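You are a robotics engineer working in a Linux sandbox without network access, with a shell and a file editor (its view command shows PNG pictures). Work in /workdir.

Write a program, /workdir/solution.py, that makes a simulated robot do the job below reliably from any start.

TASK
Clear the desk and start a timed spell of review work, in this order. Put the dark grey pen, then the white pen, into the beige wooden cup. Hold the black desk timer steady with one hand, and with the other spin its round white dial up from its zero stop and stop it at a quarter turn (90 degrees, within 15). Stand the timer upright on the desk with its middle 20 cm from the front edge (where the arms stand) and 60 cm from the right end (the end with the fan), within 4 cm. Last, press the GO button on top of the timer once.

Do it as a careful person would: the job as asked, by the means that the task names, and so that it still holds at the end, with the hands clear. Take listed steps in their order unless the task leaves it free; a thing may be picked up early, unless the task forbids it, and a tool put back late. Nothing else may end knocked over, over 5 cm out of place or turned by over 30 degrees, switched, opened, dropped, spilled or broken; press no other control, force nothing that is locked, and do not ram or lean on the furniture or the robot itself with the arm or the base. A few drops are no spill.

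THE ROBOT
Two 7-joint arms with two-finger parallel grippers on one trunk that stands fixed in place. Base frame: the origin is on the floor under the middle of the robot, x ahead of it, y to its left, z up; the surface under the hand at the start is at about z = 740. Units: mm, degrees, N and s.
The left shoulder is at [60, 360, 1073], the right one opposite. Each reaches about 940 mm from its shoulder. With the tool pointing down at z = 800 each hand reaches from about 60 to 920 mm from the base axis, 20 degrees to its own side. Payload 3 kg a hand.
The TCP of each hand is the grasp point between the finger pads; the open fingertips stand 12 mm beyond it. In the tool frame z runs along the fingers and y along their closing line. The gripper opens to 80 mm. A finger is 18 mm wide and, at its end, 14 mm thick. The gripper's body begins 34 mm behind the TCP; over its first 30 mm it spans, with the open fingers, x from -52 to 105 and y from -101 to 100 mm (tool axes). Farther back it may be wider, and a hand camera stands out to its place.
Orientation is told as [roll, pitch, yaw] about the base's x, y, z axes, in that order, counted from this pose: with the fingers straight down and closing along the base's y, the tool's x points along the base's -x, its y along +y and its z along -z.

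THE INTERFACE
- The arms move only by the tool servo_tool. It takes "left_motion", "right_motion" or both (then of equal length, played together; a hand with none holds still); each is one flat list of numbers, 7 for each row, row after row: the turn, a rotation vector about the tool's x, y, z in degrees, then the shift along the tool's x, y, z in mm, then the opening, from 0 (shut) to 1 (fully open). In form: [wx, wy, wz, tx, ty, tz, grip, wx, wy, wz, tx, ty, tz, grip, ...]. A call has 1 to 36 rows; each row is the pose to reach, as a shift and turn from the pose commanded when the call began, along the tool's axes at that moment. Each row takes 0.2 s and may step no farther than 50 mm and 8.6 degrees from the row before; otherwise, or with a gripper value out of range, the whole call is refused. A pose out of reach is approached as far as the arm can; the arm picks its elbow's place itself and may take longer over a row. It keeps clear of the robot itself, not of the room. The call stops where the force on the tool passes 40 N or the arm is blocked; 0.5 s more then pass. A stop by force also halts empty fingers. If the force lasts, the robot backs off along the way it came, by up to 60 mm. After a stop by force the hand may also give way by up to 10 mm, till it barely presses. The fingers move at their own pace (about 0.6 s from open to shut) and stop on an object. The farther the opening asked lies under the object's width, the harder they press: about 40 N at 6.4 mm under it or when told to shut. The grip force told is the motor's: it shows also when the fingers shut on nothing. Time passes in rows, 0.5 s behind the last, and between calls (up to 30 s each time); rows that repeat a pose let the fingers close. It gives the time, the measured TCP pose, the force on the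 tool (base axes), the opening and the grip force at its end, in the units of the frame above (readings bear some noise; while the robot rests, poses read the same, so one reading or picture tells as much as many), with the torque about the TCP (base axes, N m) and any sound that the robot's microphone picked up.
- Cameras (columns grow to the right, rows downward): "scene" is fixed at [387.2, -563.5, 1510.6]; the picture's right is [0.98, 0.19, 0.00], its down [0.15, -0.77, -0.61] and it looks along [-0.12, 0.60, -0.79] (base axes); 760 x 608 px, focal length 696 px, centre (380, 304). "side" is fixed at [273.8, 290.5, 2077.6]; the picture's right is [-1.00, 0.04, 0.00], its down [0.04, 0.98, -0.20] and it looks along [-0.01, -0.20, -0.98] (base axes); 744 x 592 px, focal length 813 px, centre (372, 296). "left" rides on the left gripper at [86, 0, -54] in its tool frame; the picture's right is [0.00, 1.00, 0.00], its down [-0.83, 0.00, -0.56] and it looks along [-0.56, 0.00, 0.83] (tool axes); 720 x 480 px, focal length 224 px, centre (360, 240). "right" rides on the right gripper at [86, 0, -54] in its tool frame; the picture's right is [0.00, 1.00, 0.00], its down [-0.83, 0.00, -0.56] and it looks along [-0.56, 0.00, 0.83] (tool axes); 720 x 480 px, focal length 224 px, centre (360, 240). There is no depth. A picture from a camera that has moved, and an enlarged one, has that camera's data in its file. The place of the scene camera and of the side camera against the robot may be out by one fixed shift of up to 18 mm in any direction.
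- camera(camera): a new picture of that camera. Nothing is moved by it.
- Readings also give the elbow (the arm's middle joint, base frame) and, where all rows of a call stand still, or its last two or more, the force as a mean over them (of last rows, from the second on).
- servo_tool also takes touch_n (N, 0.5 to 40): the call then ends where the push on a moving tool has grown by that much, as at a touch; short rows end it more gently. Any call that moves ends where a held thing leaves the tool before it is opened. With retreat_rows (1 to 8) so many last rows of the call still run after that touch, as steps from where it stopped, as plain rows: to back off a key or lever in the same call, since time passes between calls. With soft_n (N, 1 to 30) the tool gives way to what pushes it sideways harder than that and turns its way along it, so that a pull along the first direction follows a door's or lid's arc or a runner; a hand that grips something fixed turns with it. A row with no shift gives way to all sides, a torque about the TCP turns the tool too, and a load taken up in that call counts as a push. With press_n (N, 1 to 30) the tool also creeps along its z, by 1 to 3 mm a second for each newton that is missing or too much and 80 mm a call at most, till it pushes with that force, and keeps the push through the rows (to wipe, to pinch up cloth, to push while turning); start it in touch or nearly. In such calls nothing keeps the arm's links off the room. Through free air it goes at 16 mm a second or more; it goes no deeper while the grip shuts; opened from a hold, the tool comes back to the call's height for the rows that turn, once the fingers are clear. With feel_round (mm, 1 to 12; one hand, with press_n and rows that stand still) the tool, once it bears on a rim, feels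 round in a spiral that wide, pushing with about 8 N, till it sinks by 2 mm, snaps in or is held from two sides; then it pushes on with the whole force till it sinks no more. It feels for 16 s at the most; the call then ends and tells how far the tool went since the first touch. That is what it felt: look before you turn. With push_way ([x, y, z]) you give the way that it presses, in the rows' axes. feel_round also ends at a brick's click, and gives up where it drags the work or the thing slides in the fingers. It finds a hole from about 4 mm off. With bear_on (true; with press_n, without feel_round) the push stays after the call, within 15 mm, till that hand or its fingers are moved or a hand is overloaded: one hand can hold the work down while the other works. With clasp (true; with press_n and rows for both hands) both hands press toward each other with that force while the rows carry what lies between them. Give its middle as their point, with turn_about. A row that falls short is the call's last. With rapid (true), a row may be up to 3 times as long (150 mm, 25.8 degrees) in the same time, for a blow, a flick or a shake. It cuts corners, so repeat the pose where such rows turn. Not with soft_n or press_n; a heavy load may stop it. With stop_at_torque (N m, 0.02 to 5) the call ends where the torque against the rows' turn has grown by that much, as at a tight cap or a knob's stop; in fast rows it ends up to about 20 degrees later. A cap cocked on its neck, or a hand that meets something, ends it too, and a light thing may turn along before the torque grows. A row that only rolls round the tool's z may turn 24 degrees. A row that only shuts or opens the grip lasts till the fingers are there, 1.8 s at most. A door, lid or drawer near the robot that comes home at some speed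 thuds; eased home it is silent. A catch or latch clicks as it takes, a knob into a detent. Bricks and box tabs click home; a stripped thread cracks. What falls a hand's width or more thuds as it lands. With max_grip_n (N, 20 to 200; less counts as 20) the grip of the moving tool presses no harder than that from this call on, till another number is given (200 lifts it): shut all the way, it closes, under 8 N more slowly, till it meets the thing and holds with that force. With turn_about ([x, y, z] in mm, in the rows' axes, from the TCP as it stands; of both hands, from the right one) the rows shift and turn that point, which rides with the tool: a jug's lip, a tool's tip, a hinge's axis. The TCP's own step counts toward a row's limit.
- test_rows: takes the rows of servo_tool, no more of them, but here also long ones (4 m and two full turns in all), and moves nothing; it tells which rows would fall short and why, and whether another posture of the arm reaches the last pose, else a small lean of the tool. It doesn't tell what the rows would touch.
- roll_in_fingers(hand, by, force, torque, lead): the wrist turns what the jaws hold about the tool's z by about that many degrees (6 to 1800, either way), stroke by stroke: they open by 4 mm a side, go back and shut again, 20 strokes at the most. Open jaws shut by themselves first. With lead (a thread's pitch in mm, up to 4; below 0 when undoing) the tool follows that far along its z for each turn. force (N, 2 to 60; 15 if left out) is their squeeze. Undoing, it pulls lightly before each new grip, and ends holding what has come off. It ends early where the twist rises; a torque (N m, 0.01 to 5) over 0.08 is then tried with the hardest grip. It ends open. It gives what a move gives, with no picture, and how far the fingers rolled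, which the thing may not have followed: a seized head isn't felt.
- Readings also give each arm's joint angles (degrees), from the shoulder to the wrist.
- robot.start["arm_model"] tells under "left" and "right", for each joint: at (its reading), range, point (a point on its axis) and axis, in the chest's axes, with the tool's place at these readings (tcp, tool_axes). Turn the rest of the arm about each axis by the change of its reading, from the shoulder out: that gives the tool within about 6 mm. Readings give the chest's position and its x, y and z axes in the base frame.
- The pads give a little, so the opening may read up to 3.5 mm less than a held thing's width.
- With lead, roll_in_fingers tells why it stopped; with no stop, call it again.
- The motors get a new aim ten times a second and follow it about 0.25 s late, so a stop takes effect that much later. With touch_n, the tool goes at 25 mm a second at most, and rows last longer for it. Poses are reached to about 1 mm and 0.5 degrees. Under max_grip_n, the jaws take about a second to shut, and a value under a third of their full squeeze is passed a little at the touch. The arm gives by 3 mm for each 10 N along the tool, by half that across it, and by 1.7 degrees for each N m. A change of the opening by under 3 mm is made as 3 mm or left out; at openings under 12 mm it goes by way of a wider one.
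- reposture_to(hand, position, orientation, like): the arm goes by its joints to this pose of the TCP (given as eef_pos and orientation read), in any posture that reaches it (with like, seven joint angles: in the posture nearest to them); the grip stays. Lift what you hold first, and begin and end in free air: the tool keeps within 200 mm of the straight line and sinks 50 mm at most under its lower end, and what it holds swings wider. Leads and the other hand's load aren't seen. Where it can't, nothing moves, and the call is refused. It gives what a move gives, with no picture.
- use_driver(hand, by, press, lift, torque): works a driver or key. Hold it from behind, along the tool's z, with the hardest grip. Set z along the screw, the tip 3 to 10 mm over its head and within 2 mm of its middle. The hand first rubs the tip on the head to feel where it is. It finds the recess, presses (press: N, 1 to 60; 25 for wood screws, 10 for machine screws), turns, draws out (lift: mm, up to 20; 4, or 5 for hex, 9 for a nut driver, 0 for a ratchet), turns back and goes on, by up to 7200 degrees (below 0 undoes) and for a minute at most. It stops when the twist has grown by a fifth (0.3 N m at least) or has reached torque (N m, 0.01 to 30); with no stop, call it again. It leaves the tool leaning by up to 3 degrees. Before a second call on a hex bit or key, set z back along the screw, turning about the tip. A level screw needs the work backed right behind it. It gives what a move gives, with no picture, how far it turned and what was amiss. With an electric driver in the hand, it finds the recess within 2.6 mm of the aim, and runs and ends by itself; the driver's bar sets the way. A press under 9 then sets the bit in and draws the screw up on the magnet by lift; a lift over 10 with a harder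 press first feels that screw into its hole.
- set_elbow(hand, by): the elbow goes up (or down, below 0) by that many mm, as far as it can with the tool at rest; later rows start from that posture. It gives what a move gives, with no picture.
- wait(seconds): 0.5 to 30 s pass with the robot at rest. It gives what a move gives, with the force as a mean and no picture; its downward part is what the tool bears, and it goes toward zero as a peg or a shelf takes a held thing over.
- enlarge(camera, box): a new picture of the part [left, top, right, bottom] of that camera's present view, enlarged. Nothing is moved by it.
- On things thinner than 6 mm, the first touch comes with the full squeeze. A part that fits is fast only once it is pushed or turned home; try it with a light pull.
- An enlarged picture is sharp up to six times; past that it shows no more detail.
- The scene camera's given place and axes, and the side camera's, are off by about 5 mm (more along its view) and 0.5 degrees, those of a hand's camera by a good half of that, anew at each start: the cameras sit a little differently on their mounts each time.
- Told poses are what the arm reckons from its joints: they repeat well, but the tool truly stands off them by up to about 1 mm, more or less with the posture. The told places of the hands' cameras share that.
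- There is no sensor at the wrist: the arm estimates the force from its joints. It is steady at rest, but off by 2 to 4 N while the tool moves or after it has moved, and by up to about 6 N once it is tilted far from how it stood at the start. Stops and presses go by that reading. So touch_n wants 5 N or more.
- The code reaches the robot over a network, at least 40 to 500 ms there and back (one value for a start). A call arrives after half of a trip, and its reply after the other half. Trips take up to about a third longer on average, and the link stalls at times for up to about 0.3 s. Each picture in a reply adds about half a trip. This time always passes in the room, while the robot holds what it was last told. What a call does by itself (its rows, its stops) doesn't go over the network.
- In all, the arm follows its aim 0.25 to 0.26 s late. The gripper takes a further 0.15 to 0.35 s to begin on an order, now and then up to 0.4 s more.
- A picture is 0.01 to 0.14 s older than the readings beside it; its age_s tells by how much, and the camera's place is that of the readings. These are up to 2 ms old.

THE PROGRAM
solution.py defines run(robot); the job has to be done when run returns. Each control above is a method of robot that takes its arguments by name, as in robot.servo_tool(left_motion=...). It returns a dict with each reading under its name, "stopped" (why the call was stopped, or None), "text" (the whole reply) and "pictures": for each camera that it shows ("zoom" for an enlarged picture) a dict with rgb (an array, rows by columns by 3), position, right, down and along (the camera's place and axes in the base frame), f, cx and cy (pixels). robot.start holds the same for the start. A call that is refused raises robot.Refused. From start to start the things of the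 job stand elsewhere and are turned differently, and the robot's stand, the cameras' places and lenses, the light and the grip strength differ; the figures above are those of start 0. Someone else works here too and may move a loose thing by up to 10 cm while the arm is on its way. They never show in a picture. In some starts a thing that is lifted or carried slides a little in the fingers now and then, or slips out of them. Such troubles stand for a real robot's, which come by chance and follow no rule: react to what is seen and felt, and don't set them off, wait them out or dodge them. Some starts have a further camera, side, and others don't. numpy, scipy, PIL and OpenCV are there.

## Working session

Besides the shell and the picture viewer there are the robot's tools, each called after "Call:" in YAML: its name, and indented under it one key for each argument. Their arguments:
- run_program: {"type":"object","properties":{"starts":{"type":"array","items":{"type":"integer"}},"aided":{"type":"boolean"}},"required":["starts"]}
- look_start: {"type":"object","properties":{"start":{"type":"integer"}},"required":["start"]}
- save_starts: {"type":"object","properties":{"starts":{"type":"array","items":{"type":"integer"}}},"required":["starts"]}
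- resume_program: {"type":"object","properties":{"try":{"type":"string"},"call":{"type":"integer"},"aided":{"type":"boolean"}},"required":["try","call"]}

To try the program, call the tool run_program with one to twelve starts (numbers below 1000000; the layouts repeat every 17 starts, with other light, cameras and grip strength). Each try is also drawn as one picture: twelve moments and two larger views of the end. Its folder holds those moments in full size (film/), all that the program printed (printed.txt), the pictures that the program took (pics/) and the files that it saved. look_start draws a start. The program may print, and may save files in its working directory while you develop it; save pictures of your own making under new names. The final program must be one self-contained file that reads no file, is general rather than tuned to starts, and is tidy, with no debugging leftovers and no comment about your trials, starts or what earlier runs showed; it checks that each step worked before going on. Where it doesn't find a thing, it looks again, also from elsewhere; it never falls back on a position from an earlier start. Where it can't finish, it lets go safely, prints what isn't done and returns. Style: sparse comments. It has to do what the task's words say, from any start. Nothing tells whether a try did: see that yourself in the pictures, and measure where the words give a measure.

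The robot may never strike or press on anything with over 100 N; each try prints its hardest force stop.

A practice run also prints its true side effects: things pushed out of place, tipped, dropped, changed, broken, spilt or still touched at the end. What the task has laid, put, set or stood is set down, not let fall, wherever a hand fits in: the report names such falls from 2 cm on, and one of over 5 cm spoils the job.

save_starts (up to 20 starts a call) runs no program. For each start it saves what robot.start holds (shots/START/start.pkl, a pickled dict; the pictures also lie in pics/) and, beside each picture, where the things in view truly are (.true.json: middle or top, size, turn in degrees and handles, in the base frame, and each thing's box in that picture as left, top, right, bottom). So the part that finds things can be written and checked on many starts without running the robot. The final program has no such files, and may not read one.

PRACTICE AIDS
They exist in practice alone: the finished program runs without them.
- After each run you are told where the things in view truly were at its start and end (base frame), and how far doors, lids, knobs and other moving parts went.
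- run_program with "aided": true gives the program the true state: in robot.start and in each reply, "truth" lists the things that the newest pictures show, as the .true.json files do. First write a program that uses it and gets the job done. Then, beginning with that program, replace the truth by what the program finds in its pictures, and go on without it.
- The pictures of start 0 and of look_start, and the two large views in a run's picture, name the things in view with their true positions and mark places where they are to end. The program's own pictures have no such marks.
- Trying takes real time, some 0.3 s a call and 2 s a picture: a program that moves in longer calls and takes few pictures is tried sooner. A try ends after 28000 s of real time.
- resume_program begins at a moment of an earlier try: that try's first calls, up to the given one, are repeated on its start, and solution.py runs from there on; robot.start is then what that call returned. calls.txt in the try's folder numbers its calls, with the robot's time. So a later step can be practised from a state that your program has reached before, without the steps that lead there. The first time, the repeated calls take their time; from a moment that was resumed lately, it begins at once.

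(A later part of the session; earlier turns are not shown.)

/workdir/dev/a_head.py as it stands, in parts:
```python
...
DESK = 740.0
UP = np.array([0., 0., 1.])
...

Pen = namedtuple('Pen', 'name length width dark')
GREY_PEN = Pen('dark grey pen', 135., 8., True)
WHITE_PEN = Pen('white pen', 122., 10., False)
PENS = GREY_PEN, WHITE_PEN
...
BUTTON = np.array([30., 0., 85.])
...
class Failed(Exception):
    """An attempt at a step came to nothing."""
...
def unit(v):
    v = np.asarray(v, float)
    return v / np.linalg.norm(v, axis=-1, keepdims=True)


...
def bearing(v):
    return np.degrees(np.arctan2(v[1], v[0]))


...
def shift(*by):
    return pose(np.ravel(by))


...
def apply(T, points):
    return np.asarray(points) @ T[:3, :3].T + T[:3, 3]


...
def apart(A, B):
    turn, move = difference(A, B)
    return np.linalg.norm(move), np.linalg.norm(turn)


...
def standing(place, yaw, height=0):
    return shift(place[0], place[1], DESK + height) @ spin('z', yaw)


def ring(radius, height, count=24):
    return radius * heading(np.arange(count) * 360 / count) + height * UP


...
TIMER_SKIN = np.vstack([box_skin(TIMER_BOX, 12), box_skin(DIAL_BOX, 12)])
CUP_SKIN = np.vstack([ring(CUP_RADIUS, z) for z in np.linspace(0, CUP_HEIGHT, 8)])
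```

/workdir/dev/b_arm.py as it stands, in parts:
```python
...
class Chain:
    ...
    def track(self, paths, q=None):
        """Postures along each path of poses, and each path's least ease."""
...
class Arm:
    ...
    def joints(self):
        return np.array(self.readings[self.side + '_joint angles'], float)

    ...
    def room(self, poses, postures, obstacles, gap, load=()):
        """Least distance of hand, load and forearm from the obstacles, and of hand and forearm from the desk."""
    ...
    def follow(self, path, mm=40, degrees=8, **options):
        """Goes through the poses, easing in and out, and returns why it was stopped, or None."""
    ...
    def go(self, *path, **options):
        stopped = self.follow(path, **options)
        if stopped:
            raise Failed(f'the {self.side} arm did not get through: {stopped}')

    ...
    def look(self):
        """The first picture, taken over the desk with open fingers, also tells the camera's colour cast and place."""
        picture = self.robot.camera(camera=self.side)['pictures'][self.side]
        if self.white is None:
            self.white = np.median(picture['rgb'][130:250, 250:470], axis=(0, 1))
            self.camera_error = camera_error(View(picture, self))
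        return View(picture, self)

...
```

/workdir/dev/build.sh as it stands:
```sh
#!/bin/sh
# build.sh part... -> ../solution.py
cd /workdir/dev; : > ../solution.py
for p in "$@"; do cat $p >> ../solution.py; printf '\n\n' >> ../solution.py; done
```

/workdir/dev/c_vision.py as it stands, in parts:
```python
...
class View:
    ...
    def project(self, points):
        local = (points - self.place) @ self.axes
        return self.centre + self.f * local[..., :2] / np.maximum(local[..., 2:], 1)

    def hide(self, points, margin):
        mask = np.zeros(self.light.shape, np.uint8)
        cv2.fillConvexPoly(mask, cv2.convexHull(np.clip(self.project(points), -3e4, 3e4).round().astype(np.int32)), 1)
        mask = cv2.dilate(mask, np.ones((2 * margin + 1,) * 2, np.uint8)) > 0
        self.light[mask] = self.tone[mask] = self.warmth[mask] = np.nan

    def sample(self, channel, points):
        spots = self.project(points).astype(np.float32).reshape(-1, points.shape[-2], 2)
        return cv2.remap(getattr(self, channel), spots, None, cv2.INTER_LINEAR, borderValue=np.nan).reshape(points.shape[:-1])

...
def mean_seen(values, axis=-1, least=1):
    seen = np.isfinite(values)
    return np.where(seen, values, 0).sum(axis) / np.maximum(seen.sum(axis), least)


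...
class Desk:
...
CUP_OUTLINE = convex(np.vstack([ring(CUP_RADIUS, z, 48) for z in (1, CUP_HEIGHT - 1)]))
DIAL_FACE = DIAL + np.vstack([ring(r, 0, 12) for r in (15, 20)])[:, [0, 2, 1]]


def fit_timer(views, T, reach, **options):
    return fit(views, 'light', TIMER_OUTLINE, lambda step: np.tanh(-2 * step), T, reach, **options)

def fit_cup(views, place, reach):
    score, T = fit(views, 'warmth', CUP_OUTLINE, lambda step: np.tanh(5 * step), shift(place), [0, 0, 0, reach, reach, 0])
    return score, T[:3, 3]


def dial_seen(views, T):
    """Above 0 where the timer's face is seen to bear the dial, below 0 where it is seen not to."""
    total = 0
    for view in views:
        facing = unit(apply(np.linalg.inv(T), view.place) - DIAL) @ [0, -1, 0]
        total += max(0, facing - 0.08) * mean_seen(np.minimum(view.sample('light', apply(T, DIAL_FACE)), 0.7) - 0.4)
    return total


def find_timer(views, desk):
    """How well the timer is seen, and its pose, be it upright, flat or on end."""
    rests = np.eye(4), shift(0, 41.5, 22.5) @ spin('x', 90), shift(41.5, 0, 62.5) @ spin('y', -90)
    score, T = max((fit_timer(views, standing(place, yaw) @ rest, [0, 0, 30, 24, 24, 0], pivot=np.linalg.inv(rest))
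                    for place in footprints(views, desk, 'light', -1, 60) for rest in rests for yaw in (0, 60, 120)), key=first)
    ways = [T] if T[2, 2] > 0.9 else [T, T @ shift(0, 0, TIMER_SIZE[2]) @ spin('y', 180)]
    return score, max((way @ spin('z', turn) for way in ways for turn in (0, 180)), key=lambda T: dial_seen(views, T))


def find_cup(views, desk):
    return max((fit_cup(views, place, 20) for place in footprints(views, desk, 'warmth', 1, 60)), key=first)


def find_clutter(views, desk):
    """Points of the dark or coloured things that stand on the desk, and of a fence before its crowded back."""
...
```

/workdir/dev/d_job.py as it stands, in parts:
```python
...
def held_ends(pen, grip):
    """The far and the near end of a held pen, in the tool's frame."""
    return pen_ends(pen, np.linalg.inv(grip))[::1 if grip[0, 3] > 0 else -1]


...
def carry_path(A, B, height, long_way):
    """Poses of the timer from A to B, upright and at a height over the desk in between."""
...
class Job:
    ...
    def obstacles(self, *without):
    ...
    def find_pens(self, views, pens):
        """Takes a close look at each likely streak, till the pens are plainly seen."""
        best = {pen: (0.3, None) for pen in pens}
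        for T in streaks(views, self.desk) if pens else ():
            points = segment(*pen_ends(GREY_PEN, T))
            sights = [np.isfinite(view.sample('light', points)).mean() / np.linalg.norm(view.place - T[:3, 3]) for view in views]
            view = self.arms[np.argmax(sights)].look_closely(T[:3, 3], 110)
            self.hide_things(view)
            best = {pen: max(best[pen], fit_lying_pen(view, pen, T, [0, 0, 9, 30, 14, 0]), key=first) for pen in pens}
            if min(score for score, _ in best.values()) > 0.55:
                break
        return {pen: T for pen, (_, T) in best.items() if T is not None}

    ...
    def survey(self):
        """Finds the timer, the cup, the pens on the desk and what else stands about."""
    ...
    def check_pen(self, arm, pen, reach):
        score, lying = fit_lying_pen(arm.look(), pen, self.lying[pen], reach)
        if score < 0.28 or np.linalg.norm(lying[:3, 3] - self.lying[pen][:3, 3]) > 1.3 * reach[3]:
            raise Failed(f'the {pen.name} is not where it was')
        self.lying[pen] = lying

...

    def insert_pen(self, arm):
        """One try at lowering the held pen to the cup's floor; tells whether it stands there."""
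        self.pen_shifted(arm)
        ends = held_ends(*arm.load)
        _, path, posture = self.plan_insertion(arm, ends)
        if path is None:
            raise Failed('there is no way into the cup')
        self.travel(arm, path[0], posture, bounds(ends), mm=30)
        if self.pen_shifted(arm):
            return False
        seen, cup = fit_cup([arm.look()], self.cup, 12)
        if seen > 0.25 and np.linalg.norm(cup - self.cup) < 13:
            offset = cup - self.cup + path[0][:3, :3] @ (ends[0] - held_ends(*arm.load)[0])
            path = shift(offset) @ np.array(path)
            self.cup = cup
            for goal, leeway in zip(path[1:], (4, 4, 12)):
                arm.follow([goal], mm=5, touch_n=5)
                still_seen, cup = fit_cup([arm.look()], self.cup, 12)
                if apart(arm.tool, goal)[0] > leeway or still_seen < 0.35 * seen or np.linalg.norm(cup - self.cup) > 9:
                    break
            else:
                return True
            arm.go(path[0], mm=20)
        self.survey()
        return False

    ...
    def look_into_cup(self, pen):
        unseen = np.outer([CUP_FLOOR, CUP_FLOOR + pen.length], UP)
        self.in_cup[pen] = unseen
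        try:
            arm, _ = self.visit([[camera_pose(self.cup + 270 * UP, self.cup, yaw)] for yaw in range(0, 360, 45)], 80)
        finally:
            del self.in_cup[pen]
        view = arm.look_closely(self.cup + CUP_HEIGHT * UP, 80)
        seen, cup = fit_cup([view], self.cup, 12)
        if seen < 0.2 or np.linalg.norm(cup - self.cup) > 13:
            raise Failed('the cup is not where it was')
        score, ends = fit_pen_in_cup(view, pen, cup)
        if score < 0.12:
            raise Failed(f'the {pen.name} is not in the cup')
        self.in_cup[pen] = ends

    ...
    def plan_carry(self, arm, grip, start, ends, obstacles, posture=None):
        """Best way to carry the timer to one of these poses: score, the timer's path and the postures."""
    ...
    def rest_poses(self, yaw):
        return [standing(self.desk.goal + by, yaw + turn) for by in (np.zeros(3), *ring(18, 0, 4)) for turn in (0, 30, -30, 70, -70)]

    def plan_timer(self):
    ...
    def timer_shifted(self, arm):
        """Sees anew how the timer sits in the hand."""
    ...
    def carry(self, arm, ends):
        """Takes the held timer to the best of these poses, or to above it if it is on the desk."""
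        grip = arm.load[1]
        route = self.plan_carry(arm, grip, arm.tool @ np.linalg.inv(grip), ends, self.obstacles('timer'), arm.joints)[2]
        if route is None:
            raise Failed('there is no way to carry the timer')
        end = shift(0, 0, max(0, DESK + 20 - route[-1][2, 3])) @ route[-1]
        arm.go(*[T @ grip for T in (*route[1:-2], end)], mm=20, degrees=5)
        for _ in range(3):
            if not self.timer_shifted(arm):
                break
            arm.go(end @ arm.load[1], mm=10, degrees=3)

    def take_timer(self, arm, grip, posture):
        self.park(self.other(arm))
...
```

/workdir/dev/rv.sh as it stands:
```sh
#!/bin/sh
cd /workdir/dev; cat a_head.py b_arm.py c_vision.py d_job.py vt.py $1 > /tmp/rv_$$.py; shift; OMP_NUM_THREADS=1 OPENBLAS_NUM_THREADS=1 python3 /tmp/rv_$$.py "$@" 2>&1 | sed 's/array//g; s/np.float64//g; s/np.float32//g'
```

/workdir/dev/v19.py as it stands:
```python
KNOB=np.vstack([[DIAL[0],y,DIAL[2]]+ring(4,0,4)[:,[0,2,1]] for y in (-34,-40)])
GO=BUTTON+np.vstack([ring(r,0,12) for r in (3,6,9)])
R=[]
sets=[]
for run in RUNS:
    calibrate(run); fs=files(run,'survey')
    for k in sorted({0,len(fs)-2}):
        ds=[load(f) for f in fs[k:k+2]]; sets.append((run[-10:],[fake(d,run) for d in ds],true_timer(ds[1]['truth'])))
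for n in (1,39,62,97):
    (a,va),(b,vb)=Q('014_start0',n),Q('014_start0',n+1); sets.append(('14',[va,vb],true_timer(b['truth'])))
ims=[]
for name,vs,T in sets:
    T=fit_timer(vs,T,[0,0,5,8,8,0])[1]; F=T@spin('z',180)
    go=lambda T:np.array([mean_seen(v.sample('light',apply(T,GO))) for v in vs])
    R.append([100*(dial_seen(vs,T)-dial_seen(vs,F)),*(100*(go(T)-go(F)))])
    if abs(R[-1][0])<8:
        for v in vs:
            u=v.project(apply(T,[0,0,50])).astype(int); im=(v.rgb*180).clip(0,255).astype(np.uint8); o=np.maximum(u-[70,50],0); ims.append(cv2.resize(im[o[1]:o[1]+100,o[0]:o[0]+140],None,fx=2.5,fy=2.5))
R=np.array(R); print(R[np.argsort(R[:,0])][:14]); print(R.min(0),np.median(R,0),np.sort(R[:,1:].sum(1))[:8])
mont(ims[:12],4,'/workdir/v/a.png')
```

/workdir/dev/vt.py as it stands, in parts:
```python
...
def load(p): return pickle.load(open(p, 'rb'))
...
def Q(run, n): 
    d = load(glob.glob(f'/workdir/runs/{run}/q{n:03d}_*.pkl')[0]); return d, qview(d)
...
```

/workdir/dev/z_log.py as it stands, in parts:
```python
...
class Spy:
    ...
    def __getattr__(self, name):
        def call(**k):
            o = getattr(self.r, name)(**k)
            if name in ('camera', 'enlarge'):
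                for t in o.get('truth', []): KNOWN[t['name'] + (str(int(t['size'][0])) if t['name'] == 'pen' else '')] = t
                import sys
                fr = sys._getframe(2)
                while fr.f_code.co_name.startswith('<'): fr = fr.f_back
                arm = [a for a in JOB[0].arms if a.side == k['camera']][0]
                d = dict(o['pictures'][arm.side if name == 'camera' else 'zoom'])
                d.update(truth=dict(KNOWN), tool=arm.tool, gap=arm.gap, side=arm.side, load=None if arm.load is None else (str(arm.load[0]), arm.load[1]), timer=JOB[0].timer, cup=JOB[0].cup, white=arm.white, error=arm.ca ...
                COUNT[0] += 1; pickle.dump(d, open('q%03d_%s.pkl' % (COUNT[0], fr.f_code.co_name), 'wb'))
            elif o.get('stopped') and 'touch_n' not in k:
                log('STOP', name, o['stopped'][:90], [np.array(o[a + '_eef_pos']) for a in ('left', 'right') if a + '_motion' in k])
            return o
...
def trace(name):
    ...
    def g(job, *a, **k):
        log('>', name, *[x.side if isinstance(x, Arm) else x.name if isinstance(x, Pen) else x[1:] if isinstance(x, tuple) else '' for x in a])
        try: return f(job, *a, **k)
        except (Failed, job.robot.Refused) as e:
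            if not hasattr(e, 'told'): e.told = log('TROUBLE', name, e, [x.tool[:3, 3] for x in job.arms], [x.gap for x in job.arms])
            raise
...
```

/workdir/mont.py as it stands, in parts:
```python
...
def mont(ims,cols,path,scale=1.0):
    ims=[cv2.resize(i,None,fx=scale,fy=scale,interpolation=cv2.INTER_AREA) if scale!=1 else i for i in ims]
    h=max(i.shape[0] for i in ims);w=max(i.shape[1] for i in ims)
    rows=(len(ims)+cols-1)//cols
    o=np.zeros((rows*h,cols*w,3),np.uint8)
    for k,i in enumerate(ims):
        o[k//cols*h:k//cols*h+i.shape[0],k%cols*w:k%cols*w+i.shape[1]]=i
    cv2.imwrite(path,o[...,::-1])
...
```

View /workdir/v/a.png

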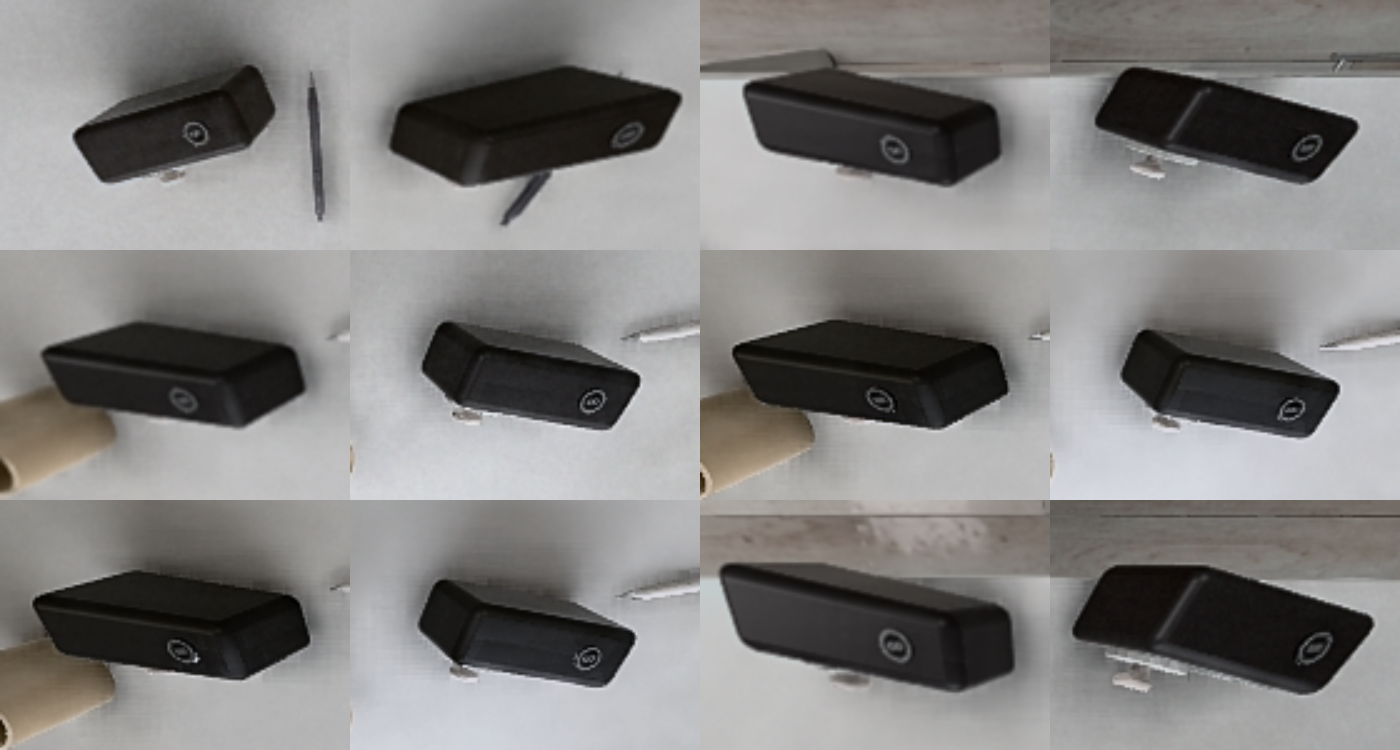

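```bash
cd /workdir; cat > dev/ed.py <<'EOF'
def sub(s, a, b):
    assert s.count(a) == 1, (s.count(a), a)
    return s.replace(a, b)
def cut(s, a, b, new):
    i = s.index(a); j = s.index(b, i) if b else len(s)
    return s[:i] + new + s[j:]
def rd(p): return open('/workdir/dev/' + p).read()
def wr(p, s): open('/workdir/dev/' + p, 'w').write(s)
EOF
cd dev; python3 - <<'EOF'
from ed import *
s=rd('a_head.py')
s=sub(s,"Pen = namedtuple('Pen', 'name length width dark')","Pen = namedtuple('Pen', 'name length width dark least_score')")
s=sub(s,"135., 8., True)","135., 8., True, 0.28)"); s=sub(s,"122., 10., False)","122., 10., False, 0.48)")
wr('a_head.py',s)
s=rd('c_vision.py')
s=sub(s,"[:, [0, 2, 1]]\n\n\ndef fit_timer","[:, [0, 2, 1]]\nBUTTON_FACE = BUTTON + np.vstack([ring(r, 0, 12) for r in (3, 6, 9)])\n\n\ndef fit_timer")
s=cut(s,"def dial_seen(","def find_timer(",'''def marks_seen(views, T):
    """Above 0 where the timer is seen to bear its dial and its GO ring as this pose has them, below 0 where not."""
    total = 0
    for view in views:
        for points, normal, light, weight in ((DIAL_FACE, [0, -1, 0], 0.4, 1), (BUTTON_FACE, UP, 0.2, 2)):
            facing = unit(apply(np.linalg.inv(T), view.place) - points[0]) @ normal
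            total += weight * max(0, facing - 0.2) * mean_seen(np.minimum(view.sample('light', apply(T, points)), 0.7) - light)
    return total


''')
s=sub(s,"key=lambda T: dial_seen(views, T))","key=lambda T: marks_seen(views, T))")
wr('c_vision.py',s)
s=rd('d_job.py')
s=sub(s,"best = {pen: (0.3, None) for pen in pens}","best = {pen: (pen.least_score, None) for pen in pens}")
s=sub(s,"if min(score for score, _ in best.values()) > 0.55:","if all(best[pen][0] > pen.least_score + 0.22 for pen in pens):")
s=sub(s,"if score < 0.28 or np.linalg.norm(lying","if score < pen.least_score or np.linalg.norm(lying")
s=cut(s,"        seen, cup = fit_cup([arm.look()], self.cup, 12)\n        if seen > 0.25","        self.survey()\n        return False",'''        path = shift(path[0][:3, :3] @ (ends[0] - held_ends(*arm.load)[0])) @ np.array(path)
        for goal, leeway in zip(path[1:], (4, 4, 12)):
            arm.follow([goal], mm=5, touch_n=5)
            if apart(arm.tool, goal)[0] > leeway or self.cup_in(arm.look()) is None:
                break
        else:
            return True
        arm.go(path[0], mm=20)
''')
s=sub(s,"    def insert_pen(",'''    def cup_in(self, view):
        """The cup's place as this view shows it, or None if it is not where it was."""
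        score, cup = fit_cup([view], self.cup, 12)
        return cup if score > 0.15 and np.linalg.norm(cup - self.cup) < 12 else None

    def insert_pen(''')
s=sub(s,'''        seen, cup = fit_cup([view], self.cup, 12)
        if seen < 0.2 or np.linalg.norm(cup - self.cup) > 13:
''','''        cup = self.cup_in(view)
        if cup is None:
''')
wr('d_job.py',s)
s=rd('z_log.py'); s=sub(s,"side=arm.side, load=","side=arm.side, joints=[a.joints for a in JOB[0].arms], tools=[a.tool for a in JOB[0].arms], clutter=JOB[0].clutter, load="); wr('z_log.py',s)
EOF
sed -i 's/dial_seen/marks_seen/g' v19.py; sh rv.sh v19.py | tail -16 | head -4
cat > v20.py <<'EOF'
ims=[]
for run,n,desk in (('014_start0',123,Desk(288,-652)),('014_start0',138,Desk(288,-652))):
    (a,va),(b,vb)=Q(run,n),Q(run,n+1); T=find_timer([va,vb],desk)[1]; cup=find_cup([va,vb],desk)[1]
    for v in (va,vb): v.hide(apply(T,TIMER_SKIN),4); v.hide(cup+CUP_SKIN,4)
    P=find_clutter([va,vb],desk)
    for d,v in ((a,va),(b,vb)):
        im=d['rgb'].copy()
        for u in v.project(P): cv2.circle(im,(int(u[0]),int(u[1])),1,(255,0,0),-1)
        ims.append(im)
    P=P[P[:,0]<desk.front+440]; print(sorted({(int(p[0])//40*40,int(p[1])//40*40) for p in P}),P[:,2].max())
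mont(ims,2,'/workdir/v/a.png')
EOF
sh rv.sh v20.py
```

```text
[[-6.8  7.  19.6]
 [ 8.7 -4.9 11.8]
 [11.2  8.5  1.9]
 [12.1  0.4  9.1]
[(640, -440), (640, -400), (640, -360), (680, -440), (680, -400), (680, 120), (720, 120), (720, 160)] 810.0
[(640, -440), (640, -400), (640, -360), (680, -400), (720, 120)] 810.0
```

View /workdir/v/a.png

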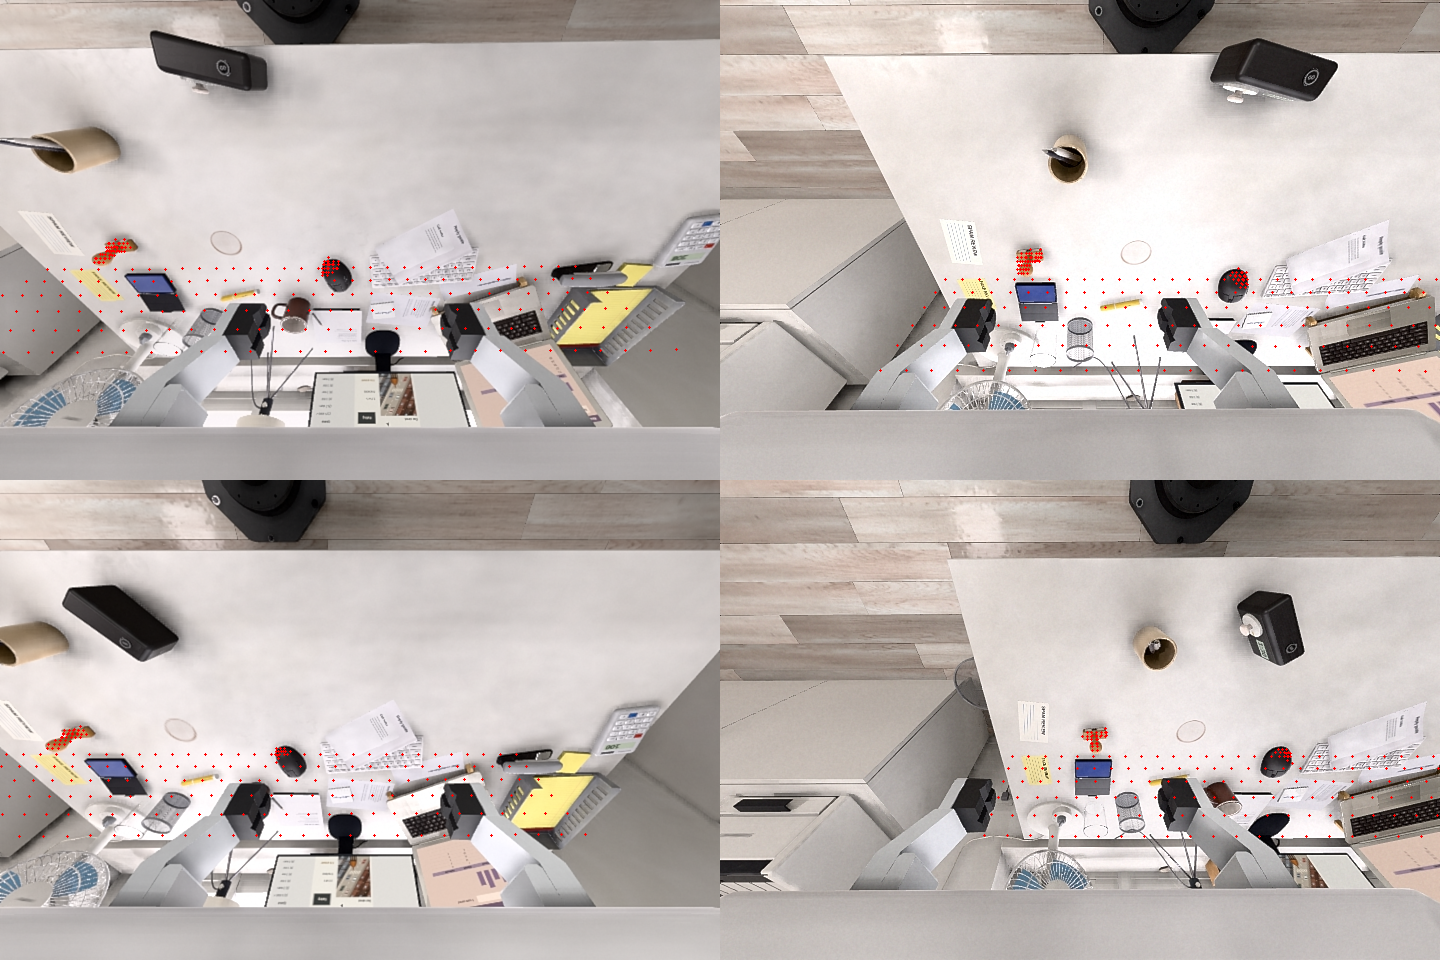

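```bash
cd /workdir/dev; sed -i 's/if abs(R\[-1\]\[0\])<8:/if R[-1][0]<0:\n        print(name,T[:3,2],[(unit(apply(np.linalg.inv(F),v.place)-DIAL)@[0,-1,0],v.sample("light",apply(F,DIAL_FACE)).mean()*10) for v in vs])/' v19.py; sh rv.sh v19.py | head -1; grep -n "" ../runs/014_start0/calls.txt | awk '$0 ~ /60[0-9]\./' | cut -c1-200 | head -5
cat > v21.py <<'EOF'
class R: Refused=RuntimeError; start=pickle.load(open('/workdir/shots/0/start.pkl','rb'))
job=Job(R); job.desk=Desk(288,-652); d,v=Q('014_start0',136); job.cup=d['cup']; job.timer=d['timer']; arm=job.arms[0]; grip=d['load'][1]
(a,va),(b,vb)=Q('014_start0',123),Q('014_start0',124); T=find_timer([va,vb],job.desk)[1]
for w in (va,vb): w.hide(apply(T,TIMER_SKIN),4); w.hide(job.cup+CUP_SKIN,4)
job.clutter=find_clutter([va,vb],job.desk)
start=d['tool']@np.linalg.inv(grip); print(start, grip)
q,e=arm.chain.track([[d['tool']]]); print(q,e)
ends=job.rest_poses(bearing(start[:3,0]))[:5]
routes=[carry_path(start,E,20,False) for E in ends]
qs,es=arm.chain.track(np.array(routes)@grip,q[0,0]); print(es,[arm.room(np.array(r)@grip,x,job.obstacles('timer'),60) for r,x in zip(routes,qs)]); print(qs[0][::4])
job.timer=T; p=job.plan_timer(); print(p[0].side,p[2],p[3][0][:3,3])
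EOF
sh rv.sh v21.py
```

```text
009_start5 [ 0.5 -0.8  0. ] [((0.6305141864670837), (5.17792)), ((0.4551501483038282), (4.5599303))]
323:323 601.1 s servo_tool
324:324 601.3 s enlarge
325:325 602.9 s servo_tool
326:326 607.4 s servo_tool
327:327 608.8 s servo_tool
[[  0.8  -0.5  -0.4 387.4]
 [  0.6   0.6   0.5 -52.2]
 [ -0.   -0.6   0.8 765.7]
 [  0.    0.    0.    1. ]] [[-0.9  0.  -0.3 35. ]
 [ 0.   1.   0.   0. ]
 [ 0.3  0.  -0.9 60. ]
 [ 0.   0.   0.   1. ]]
[[[ 45.6  19.   -0.2 140.  125.3  28.7 -42.9]]] [32.2]
[25.2 25.2 25.2 17.7 25.2] [(24.945600425072712), (24.945600425072712), (24.945600425072712), (24.945600425072712), (24.945600425072712)]
[[ 45.7  19.   -0.3 140.  125.3  28.8 -42.9]
 [ 43.1  24.8  -0.  125.5  34.1  37.3  54.1]
 [ 38.7  27.8   1.7 120.3  30.5  39.6  55. ]
 [ 36.1  31.1   1.9 114.4  28.   42.5  55.4]
 [ 34.5  35.2   2.6 110.7  27.3  42.2  54.8]]
left [ 51.9  -4.3  -0.4 157.8  49.3  20.4  83.5] [388. -52. 766.]
```

View /workdir/v/a.png

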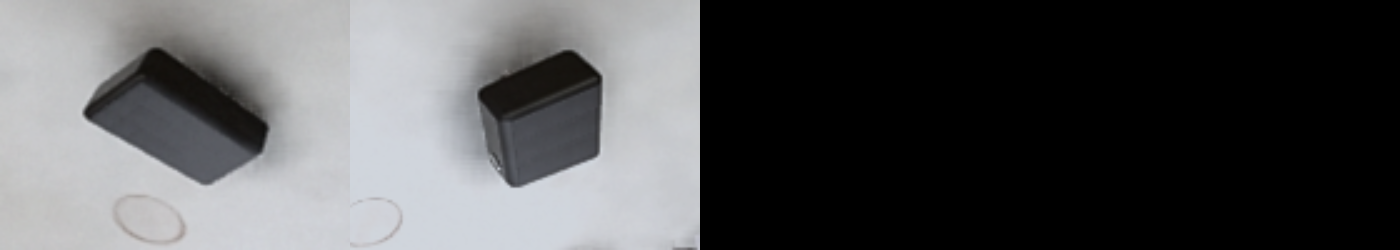

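```bash
cd /workdir/dev; python3 - <<'EOF'
from ed import *
s=rd('d_job.py')
s=sub(s,'''        route = self.plan_carry(arm, grip, arm.tool @ np.linalg.inv(grip), ends, self.obstacles('timer'), arm.joints)[2]
        if route is None:
            raise Failed('there is no way to carry the timer')
''','''        for posture in (arm.joints, None):
            route = self.plan_carry(arm, grip, arm.tool @ np.linalg.inv(grip), ends, self.obstacles('timer'), posture)[2]
            if route is not None:
                break
        else:
            raise Failed('there is no way to carry the timer')
''')
s=sub(s,'''        for _ in range(3):
            arm.follow([shift(0, 0, DESK - 6 - self.timer[2, 3]) @ arm.tool], mm=4, touch_n=6)
''','''        for _ in range(3):
            if self.timer[2, 2] < 0.99:
                arm.follow([standing(self.timer[:3, 3], bearing(self.timer[:3, 0]), 20) @ arm.load[1]], mm=10, degrees=4)
                self.timer_shifted(arm)
            arm.follow([shift(0, 0, DESK - 6 - self.timer[2, 3]) @ arm.tool], mm=4, touch_n=6)
''')
wr('d_job.py',s)
s=rd('z_log.py'); s=sub(s,"[x.gap for x in job.arms])","[x.gap for x in job.arms], [x.joints.round() for x in job.arms])"); wr('z_log.py',s)
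EOF
sh build.sh a_head.py b_arm.py c_vision.py d_job.py z_log.py; python3 -c "import ast;ast.parse(open('/workdir/solution.py').read())"
```

```text
(no output)
```

Call:
run_program:
  starts: [1,2,3,4,5,6]
  aided: true

```text
start 1: the program ran to its end; ended at 274 s after 144 calls; force stops 0; side effects: none; picture: runs/015_start1/film.png
truly, at the start (base frame, mm): pen middle [472.0, 347.0, 744.0], turned -150.0 degrees; wooden pen cup middle [502.0, -301.0, 782.0], turned 169.0 degrees; pen middle [502.0, -64.0, 745.0], turned 162.0 degrees; desk timer middle [584.0, 52.0, 782.0], turned -64.0 degrees; timer dial middle [547.0, 65.0, 784.0], turned to 0.0 degrees (shut 0.0, open 300.0); desk front strip top [470.0, 300.0, 740.0], turned -90.0 degrees; timer start button middle [597.0, 25.0, 823.0], slid to -0.0 (shut 0.0, open 2.0); rubber stamp middle [720.0, -330.0, 779.0], turned -85.0 degrees; right arrow key middle [774.0, 310.0, 746.0], slid to -0.0 (shut 0.0, open 1.0); right shift key middle [793.0, 311.0, 747.0], slid to -0.0 (shut 0.0, open 1.0); up arrow key middle [791.0, 333.0, 747.0], slid to -0.0 (shut 0.0, open 1.0); enter key middle [812.0, 318.0, 748.0], slid to -0.0 (shut 0.0, open 1.0); left mouse button middle [855.0, 210.0, 771.0], slid to -0.0 (shut 0.0, open 1.0); note sheet middle [752.0, 419.0, 749.0], its own corners [[735.0, 311.0, 743.0], [853.0, 376.0, 752.0], [769.0, 526.0, 752.0], [652.0, 461.0, 741.0]], 100% lying open; computer mouse middle [825.0, 206.0, 758.0], turned -77.0 degrees; quote key middle [809.0, 344.0, 748.0], slid to -0.0 (shut 0.0, open 1.0)
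truly, at the end (base frame, mm): pen middle [499.0, -312.0, 807.0], turned 58.0 degrees; wooden pen cup middle [502.0, -301.0, 782.0], turned 169.0 degrees; pen middle [493.0, -302.0, 800.0], turned -120.0 degrees; desk timer middle [540.0, -3.0, 782.0], turned 40.0 degrees; timer dial middle [536.0, -42.0, 784.0], turned to 89.8 degrees (shut 0.0, open 300.0); desk front strip top [470.0, 300.0, 740.0], turned -90.0 degrees; timer start button middle [563.0, 16.0, 823.0], slid to -0.0 (shut 0.0, open 2.0)
truly, parts that move: timer dial turns from 0 (shut) to 300 (open) degrees: 0 at the start, 0 to 89.8 on the way, 89.8 at the end; timer start button slides from 0 (shut) to 2 (open) mm: -0 at the start, -0 to 1.3 on the way, -0 at the end; right arrow key slides from 0 (shut) to 1 (open) mm: -0 at the start, -0 to -0 on the way, -0 at the end; right shift key slides from 0 (shut) to 1 (open) mm: -0 at the start, -0 to -0 on the way, -0 at the end; up arrow key slides from 0 (shut) to 1 (open) mm: -0 at the start, -0 to -0 on the way, -0 at the end; enter key slides from 0 (shut) to 1 (open) mm: -0 at the start, -0 to -0 on the way, -0 at the end; left mouse button slides from 0 (shut) to 1 (open) mm: -0 at the start, -0 to -0 on the way, -0 at the end; quote key slides from 0 (shut) to 1 (open) mm: -0 at the start, -0 to -0 on the way, -0 at the end
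Setback: the white pen is not where it was.
Done.

start 2: the program ran to its end; ended at 328 s after 177 calls; force stops 0; side effects: none; picture: runs/015_start2/film.png
truly, at the start (base frame, mm): pen middle [417.0, 186.0, 744.0], turned -4.0 degrees; wooden pen cup middle [379.0, -327.0, 782.0], turned 125.0 degrees; pen middle [339.0, -224.0, 745.0], turned 27.0 degrees; desk timer middle [379.0, 95.0, 782.0], turned 104.0 degrees; timer dial middle [413.0, 75.0, 784.0], turned to 0.0 degrees (shut 0.0, open 300.0); desk front strip top [370.0, 250.0, 740.0], turned -90.0 degrees; timer start button middle [372.0, 124.0, 823.0], slid to -0.0 (shut 0.0, open 2.0); note sheet middle [652.0, 369.0, 749.0], its own corners [[635.0, 261.0, 743.0], [753.0, 326.0, 752.0], [669.0, 477.0, 752.0], [552.0, 411.0, 741.0]], 100% lying open; right arrow key middle [674.0, 260.0, 746.0], slid to -0.0 (shut 0.0, open 1.0); rubber stamp middle [620.0, -380.0, 779.0], turned -85.0 degrees; booklet middle [643.0, 382.0, 747.0], its own corners [[639.0, 256.0, 743.0], [646.0, 260.0, 745.0], [534.0, 438.0, 740.0], [528.0, 434.0, 740.0]], 52% lying open; up arrow key middle [691.0, 283.0, 747.0], slid to -0.0 (shut 0.0, open 1.0); right shift key middle [693.0, 261.0, 747.0], slid to -0.0 (shut 0.0, open 1.0); quote key middle [709.0, 294.0, 748.0], slid to -0.0 (shut 0.0, open 1.0); enter key middle [712.0, 268.0, 748.0], slid to -0.0 (shut 0.0, open 1.0); right bracket key middle [729.0, 281.0, 749.0], slid to -0.0 (shut 0.0, open 1.0)
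truly, at the end (base frame, mm): pen middle [371.0, -332.0, 804.0], turned -163.0 degrees; wooden pen cup middle [379.0, -327.0, 782.0], turned 125.0 degrees; pen middle [372.0, -322.0, 800.0], turned -163.0 degrees; desk timer middle [439.0, -49.0, 782.0], turned 39.0 degrees; timer dial middle [436.0, -89.0, 784.0], turned to 89.2 degrees (shut 0.0, open 300.0); desk front strip top [370.0, 250.0, 740.0], turned -90.0 degrees; timer start button middle [463.0, -30.0, 823.0], slid to -0.0 (shut 0.0, open 2.0); rubber stamp middle [620.0, -380.0, 779.0], turned -85.0 degrees
truly, parts that move: timer dial turns from 0 (shut) to 300 (open) degrees: 0 at the start, 0 to 89.2 on the way, 89.2 at the end; timer start button slides from 0 (shut) to 2 (open) mm: -0 at the start, -0 to 1.3 on the way, -0 at the end; right arrow key slides from 0 (shut) to 1 (open) mm: -0 at the start, -0 to -0 on the way, -0 at the end; up arrow key slides from 0 (shut) to 1 (open) mm: -0 at the start, -0 to -0 on the way, -0 at the end; right shift key slides from 0 (shut) to 1 (open) mm: -0 at the start, -0 to -0 on the way, -0 at the end; quote key slides from 0 (shut) to 1 (open) mm: -0 at the start, -0 to -0 on the way, -0 at the end; enter key slides from 0 (shut) to 1 (open) mm: -0 at the start, -0 to -0 on the way, -0 at the end; right bracket key slides from 0 (shut) to 1 (open) mm: -0 at the start, -0 to -0 on the way, -0 at the end
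Done.

start 3: the program ran to its end; ended at 233 s after 131 calls; force stops 0; side effects: none; picture: runs/015_start3/film.png
truly, at the start (base frame, mm): pen middle [364.0, 432.0, 744.0], turned 96.0 degrees; wooden pen cup middle [517.0, -235.0, 782.0], turned -148.0 degrees; pen middle [333.0, -154.0, 745.0], turned -123.0 degrees; desk timer middle [476.0, 54.0, 782.0], turned 67.0 degrees; timer dial middle [491.0, 17.0, 784.0], turned to 0.0 degrees (shut 0.0, open 300.0); timer start button middle [488.0, 82.0, 823.0], slid to -0.0 (shut 0.0, open 2.0); right arrow key middle [724.0, 260.0, 746.0], slid to -0.0 (shut 0.0, open 1.0); rubber stamp middle [670.0, -380.0, 779.0], turned -85.0 degrees; right shift key middle [743.0, 261.0, 747.0], slid to -0.0 (shut 0.0, open 1.0); up arrow key middle [741.0, 283.0, 747.0], slid to -0.0 (shut 0.0, open 1.0); enter key middle [762.0, 268.0, 748.0], slid to -0.0 (shut 0.0, open 1.0); note sheet middle [702.0, 369.0, 749.0], its own corners [[685.0, 261.0, 743.0], [803.0, 326.0, 752.0], [719.0, 477.0, 752.0], [602.0, 411.0, 741.0]], 100% lying open; quote key middle [759.0, 294.0, 748.0], slid to -0.0 (shut 0.0, open 1.0); hash key middle [781.0, 263.0, 749.0], slid to -0.0 (shut 0.0, open 1.0); booklet middle [693.0, 382.0, 747.0], its own corners [[689.0, 256.0, 743.0], [696.0, 260.0, 745.0], [584.0, 438.0, 740.0], [578.0, 434.0, 740.0]], 52% lying open; right bracket key middle [779.0, 281.0, 749.0], slid to -0.0 (shut 0.0, open 1.0)
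truly, at the end (base frame, mm): pen middle [512.0, -242.0, 804.0], turned -123.0 degrees; wooden pen cup middle [517.0, -235.0, 782.0], turned -148.0 degrees; pen middle [524.0, -221.0, 804.0], turned -54.0 degrees; desk timer middle [490.0, -46.0, 782.0], turned 70.0 degrees; timer dial middle [507.0, -82.0, 784.0], turned to 88.4 degrees (shut 0.0, open 300.0); desk front strip top [420.0, 250.0, 740.0], turned -90.0 degrees; timer start button middle [500.0, -18.0, 823.0], slid to -0.0 (shut 0.0, open 2.0)
truly, parts that move: timer dial turns from 0 (shut) to 300 (open) degrees: 0 at the start, 0 to 88.4 on the way, 88.4 at the end; timer start button slides from 0 (shut) to 2 (open) mm: -0 at the start, -0 to 1.4 on the way, -0 at the end; right arrow key slides from 0 (shut) to 1 (open) mm: -0 at the start, -0 to -0 on the way, -0 at the end; right shift key slides from 0 (shut) to 1 (open) mm: -0 at the start, -0 to -0 on the way, -0 at the end; up arrow key slides from 0 (shut) to 1 (open) mm: -0 at the start, -0 to -0 on the way, -0 at the end; enter key slides from 0 (shut) to 1 (open) mm: -0 at the start, -0 to -0 on the way, -0 at the end; quote key slides from 0 (shut) to 1 (open) mm: -0 at the start, -0 to -0 on the way, -0 at the end; hash key slides from 0 (shut) to 1 (open) mm: -0 at the start, -0 to -0 on the way, -0 at the end
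Done.

start 4: the program ran to its end; ended at 246 s after 130 calls; force stops 2, the hardest at 40 N; side effects: none; picture: runs/015_start4/film.png
truly, at the start (base frame, mm): pen middle [401.0, 390.0, 744.0], turned 96.0 degrees; wooden pen cup middle [468.0, -346.0, 782.0], turned -132.0 degrees; pen middle [384.0, -97.0, 745.0], turned 148.0 degrees; desk timer middle [540.0, -24.0, 782.0], turned -107.0 degrees; timer dial middle [522.0, 11.0, 784.0], turned to 0.0 degrees (shut 0.0, open 300.0); desk front strip top [420.0, 200.0, 740.0], turned -90.0 degrees; timer start button middle [531.0, -53.0, 823.0], slid to -0.0 (shut 0.0, open 2.0); right arrow key middle [724.0, 210.0, 746.0], slid to -0.0 (shut 0.0, open 1.0); up arrow key middle [741.0, 233.0, 747.0], slid to -0.0 (shut 0.0, open 1.0); right shift key middle [743.0, 211.0, 747.0], slid to -0.0 (shut 0.0, open 1.0); note sheet middle [702.0, 319.0, 749.0], its own corners [[685.0, 211.0, 743.0], [803.0, 276.0, 752.0], [719.0, 427.0, 752.0], [602.0, 361.0, 741.0]], 100% lying open; mouse back button middle [766.0, 129.0, 767.0], slid to -0.0 (shut 0.0, open 1.0); booklet middle [693.0, 332.0, 747.0], its own corners [[689.0, 206.0, 743.0], [696.0, 210.0, 745.0], [584.0, 388.0, 740.0], [578.0, 384.0, 740.0]], 52% lying open; enter key middle [762.0, 218.0, 748.0], slid to -0.0 (shut 0.0, open 1.0); quote key middle [759.0, 244.0, 748.0], slid to -0.0 (shut 0.0, open 1.0); mouse forward button middle [781.0, 132.0, 767.0], slid to -0.0 (shut 0.0, open 1.0)
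truly, at the end (base frame, mm): pen middle [464.0, -362.0, 811.0], turned 82.0 degrees; wooden pen cup middle [468.0, -346.0, 782.0], turned -132.0 degrees; pen middle [461.0, -348.0, 799.0], turned -118.0 degrees; desk timer middle [489.0, -100.0, 782.0], turned 40.0 degrees; timer dial middle [486.0, -139.0, 784.0], turned to 92.6 degrees (shut 0.0, open 300.0); desk front strip top [420.0, 200.0, 740.0], turned -90.0 degrees; timer start button middle [512.0, -81.0, 823.0], slid to -0.0 (shut 0.0, open 2.0)
truly, parts that move: timer dial turns from 0 (shut) to 300 (open) degrees: 0 at the start, 0 to 92.6 on the way, 92.6 at the end; timer start button slides from 0 (shut) to 2 (open) mm: -0 at the start, -0 to 1.3 on the way, -0 at the end; right arrow key slides from 0 (shut) to 1 (open) mm: -0 at the start, -0 to -0 on the way, -0 at the end; up arrow key slides from 0 (shut) to 1 (open) mm: -0 at the start, -0 to -0 on the way, -0 at the end; right shift key slides from 0 (shut) to 1 (open) mm: -0 at the start, -0 to -0 on the way, -0 at the end; mouse back button slides from 0 (shut) to 1 (open) mm: -0 at the start, -0 to -0 on the way, -0 at the end; enter key slides from 0 (shut) to 1 (open) mm: -0 at the start, -0 to -0 on the way, -0 at the end; quote key slides from 0 (shut) to 1 (open) mm: -0 at the start, -0 to -0 on the way, -0 at the end
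Done.

start 5: the program ran to its end; ended at 259 s after 141 calls; force stops 0; side effects: none; picture: runs/015_start5/film.png
truly, at the start (base frame, mm): pen middle [547.0, 253.0, 744.0], turned 109.0 degrees; wooden pen cup middle [446.0, -281.0, 782.0], turned -171.0 degrees; pen middle [385.0, 31.0, 745.0], turned -139.0 degrees; desk timer middle [509.0, 81.0, 782.0], turned -43.0 degrees; timer dial middle [469.0, 79.0, 784.0], turned to 0.0 degrees (shut 0.0, open 300.0); desk front strip top [420.0, 250.0, 740.0], turned -90.0 degrees; timer start button middle [531.0, 61.0, 823.0], slid to -0.0 (shut 0.0, open 2.0); rubber stamp middle [670.0, -380.0, 779.0], turned -85.0 degrees; right arrow key middle [724.0, 260.0, 746.0], slid to -0.0 (shut 0.0, open 1.0); right shift key middle [743.0, 261.0, 747.0], slid to -0.0 (shut 0.0, open 1.0); up arrow key middle [741.0, 283.0, 747.0], slid to -0.0 (shut 0.0, open 1.0); note sheet middle [702.0, 369.0, 749.0], its own corners [[685.0, 261.0, 743.0], [803.0, 326.0, 752.0], [719.0, 477.0, 752.0], [602.0, 411.0, 741.0]], 100% lying open; enter key middle [762.0, 268.0, 748.0], slid to -0.0 (shut 0.0, open 1.0); quote key middle [759.0, 294.0, 748.0], slid to -0.0 (shut 0.0, open 1.0); highlighter middle [855.0, -140.0, 749.0], turned -75.0 degrees; booklet middle [693.0, 382.0, 747.0], its own corners [[689.0, 256.0, 743.0], [696.0, 260.0, 745.0], [584.0, 438.0, 740.0], [578.0, 434.0, 740.0]], 52% lying open
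truly, at the end (base frame, mm): pen middle [437.0, -284.0, 804.0], turned -144.0 degrees; wooden pen cup middle [446.0, -281.0, 782.0], turned -171.0 degrees; pen middle [446.0, -295.0, 801.0], turned -160.0 degrees; desk timer middle [490.0, -49.0, 782.0], turned 40.0 degrees; timer dial middle [486.0, -89.0, 784.0], turned to 88.7 degrees (shut 0.0, open 300.0); desk front strip top [420.0, 250.0, 740.0], turned -90.0 degrees; timer start button middle [513.0, -30.0, 823.0], slid to -0.0 (shut 0.0, open 2.0); rubber stamp middle [670.0, -380.0, 779.0], turned -85.0 degrees
truly, parts that move: timer dial turns from 0 (shut) to 300 (open) degrees: 0 at the start, 0 to 88.7 on the way, 88.7 at the end; timer start button slides from 0 (shut) to 2 (open) mm: -0 at the start, -0 to 1.3 on the way, -0 at the end; right arrow key slides from 0 (shut) to 1 (open) mm: -0 at the start, -0 to -0 on the way, -0 at the end; right shift key slides from 0 (shut) to 1 (open) mm: -0 at the start, -0 to -0 on the way, -0 at the end; up arrow key slides from 0 (shut) to 1 (open) mm: -0 at the start, -0 to -0 on the way, -0 at the end; enter key slides from 0 (shut) to 1 (open) mm: -0 at the start, -0 to -0 on the way, -0 at the end; quote key slides from 0 (shut) to 1 (open) mm: -0 at the start, -0 to -0 on the way, -0 at the end; hash key slides from 0 (shut) to 1 (open) mm: -0 at the start, -0 to -0 on the way, -0 at the end
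Setback: the timer is not where it was.
Done.

start 6: the program ran to its end; ended at 263 s after 149 calls; force stops 0; side effects: none; picture: runs/015_start6/film.png
truly, at the start (base frame, mm): pen middle [406.0, 200.0, 744.0], turned 152.0 degrees; wooden pen cup middle [458.0, -176.0, 782.0], turned -90.0 degrees; pen middle [337.0, -337.0, 745.0], turned -52.0 degrees; desk timer middle [519.0, -61.0, 782.0], turned 83.0 degrees; timer dial middle [544.0, -92.0, 784.0], turned to 0.0 degrees (shut 0.0, open 300.0); desk front strip top [420.0, 250.0, 740.0], turned -90.0 degrees; timer start button middle [522.0, -31.0, 823.0], slid to -0.0 (shut 0.0, open 2.0); rubber stamp middle [670.0, -380.0, 779.0], turned -85.0 degrees; index card middle [640.0, -540.0, 740.0], turned -6.0 degrees
truly, at the end (base frame, mm): pen middle [442.0, -181.0, 811.0], turned 6.0 degrees; wooden pen cup middle [458.0, -176.0, 782.0], turned -90.0 degrees; pen middle [444.0, -172.0, 804.0], turned -173.0 degrees; desk timer middle [491.0, -44.0, 782.0], turned 40.0 degrees; timer dial middle [488.0, -84.0, 784.0], turned to 90.0 degrees (shut 0.0, open 300.0); desk front strip top [420.0, 250.0, 740.0], turned -90.0 degrees; timer start button middle [514.0, -25.0, 823.0], slid to -0.0 (shut 0.0, open 2.0)
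truly, parts that move: timer dial turns from 0 (shut) to 300 (open) degrees: 0 at the start, 0 to 90 on the way, 90 at the end; timer start button slides from 0 (shut) to 2 (open) mm: -0 at the start, -0 to 1.4 on the way, -0 at the end; right arrow key slides from 0 (shut) to 1 (open) mm: -0 at the start, -0 to -0 on the way, -0 at the end; right shift key slides from 0 (shut) to 1 (open) mm: -0 at the start, -0 to -0 on the way, -0 at the end; up arrow key slides from 0 (shut) to 1 (open) mm: -0 at the start, -0 to -0 on the way, -0 at the end; enter key slides from 0 (shut) to 1 (open) mm: -0 at the start, -0 to -0 on the way, -0 at the end; quote key slides from 0 (shut) to 1 (open) mm: -0 at the start, -0 to -0 on the way, -0 at the end; hash key slides from 0 (shut) to 1 (open) mm: -0 at the start, -0 to -0 on the way, -0 at the end
Setback: it slipped out of the fingers.
Done.
```

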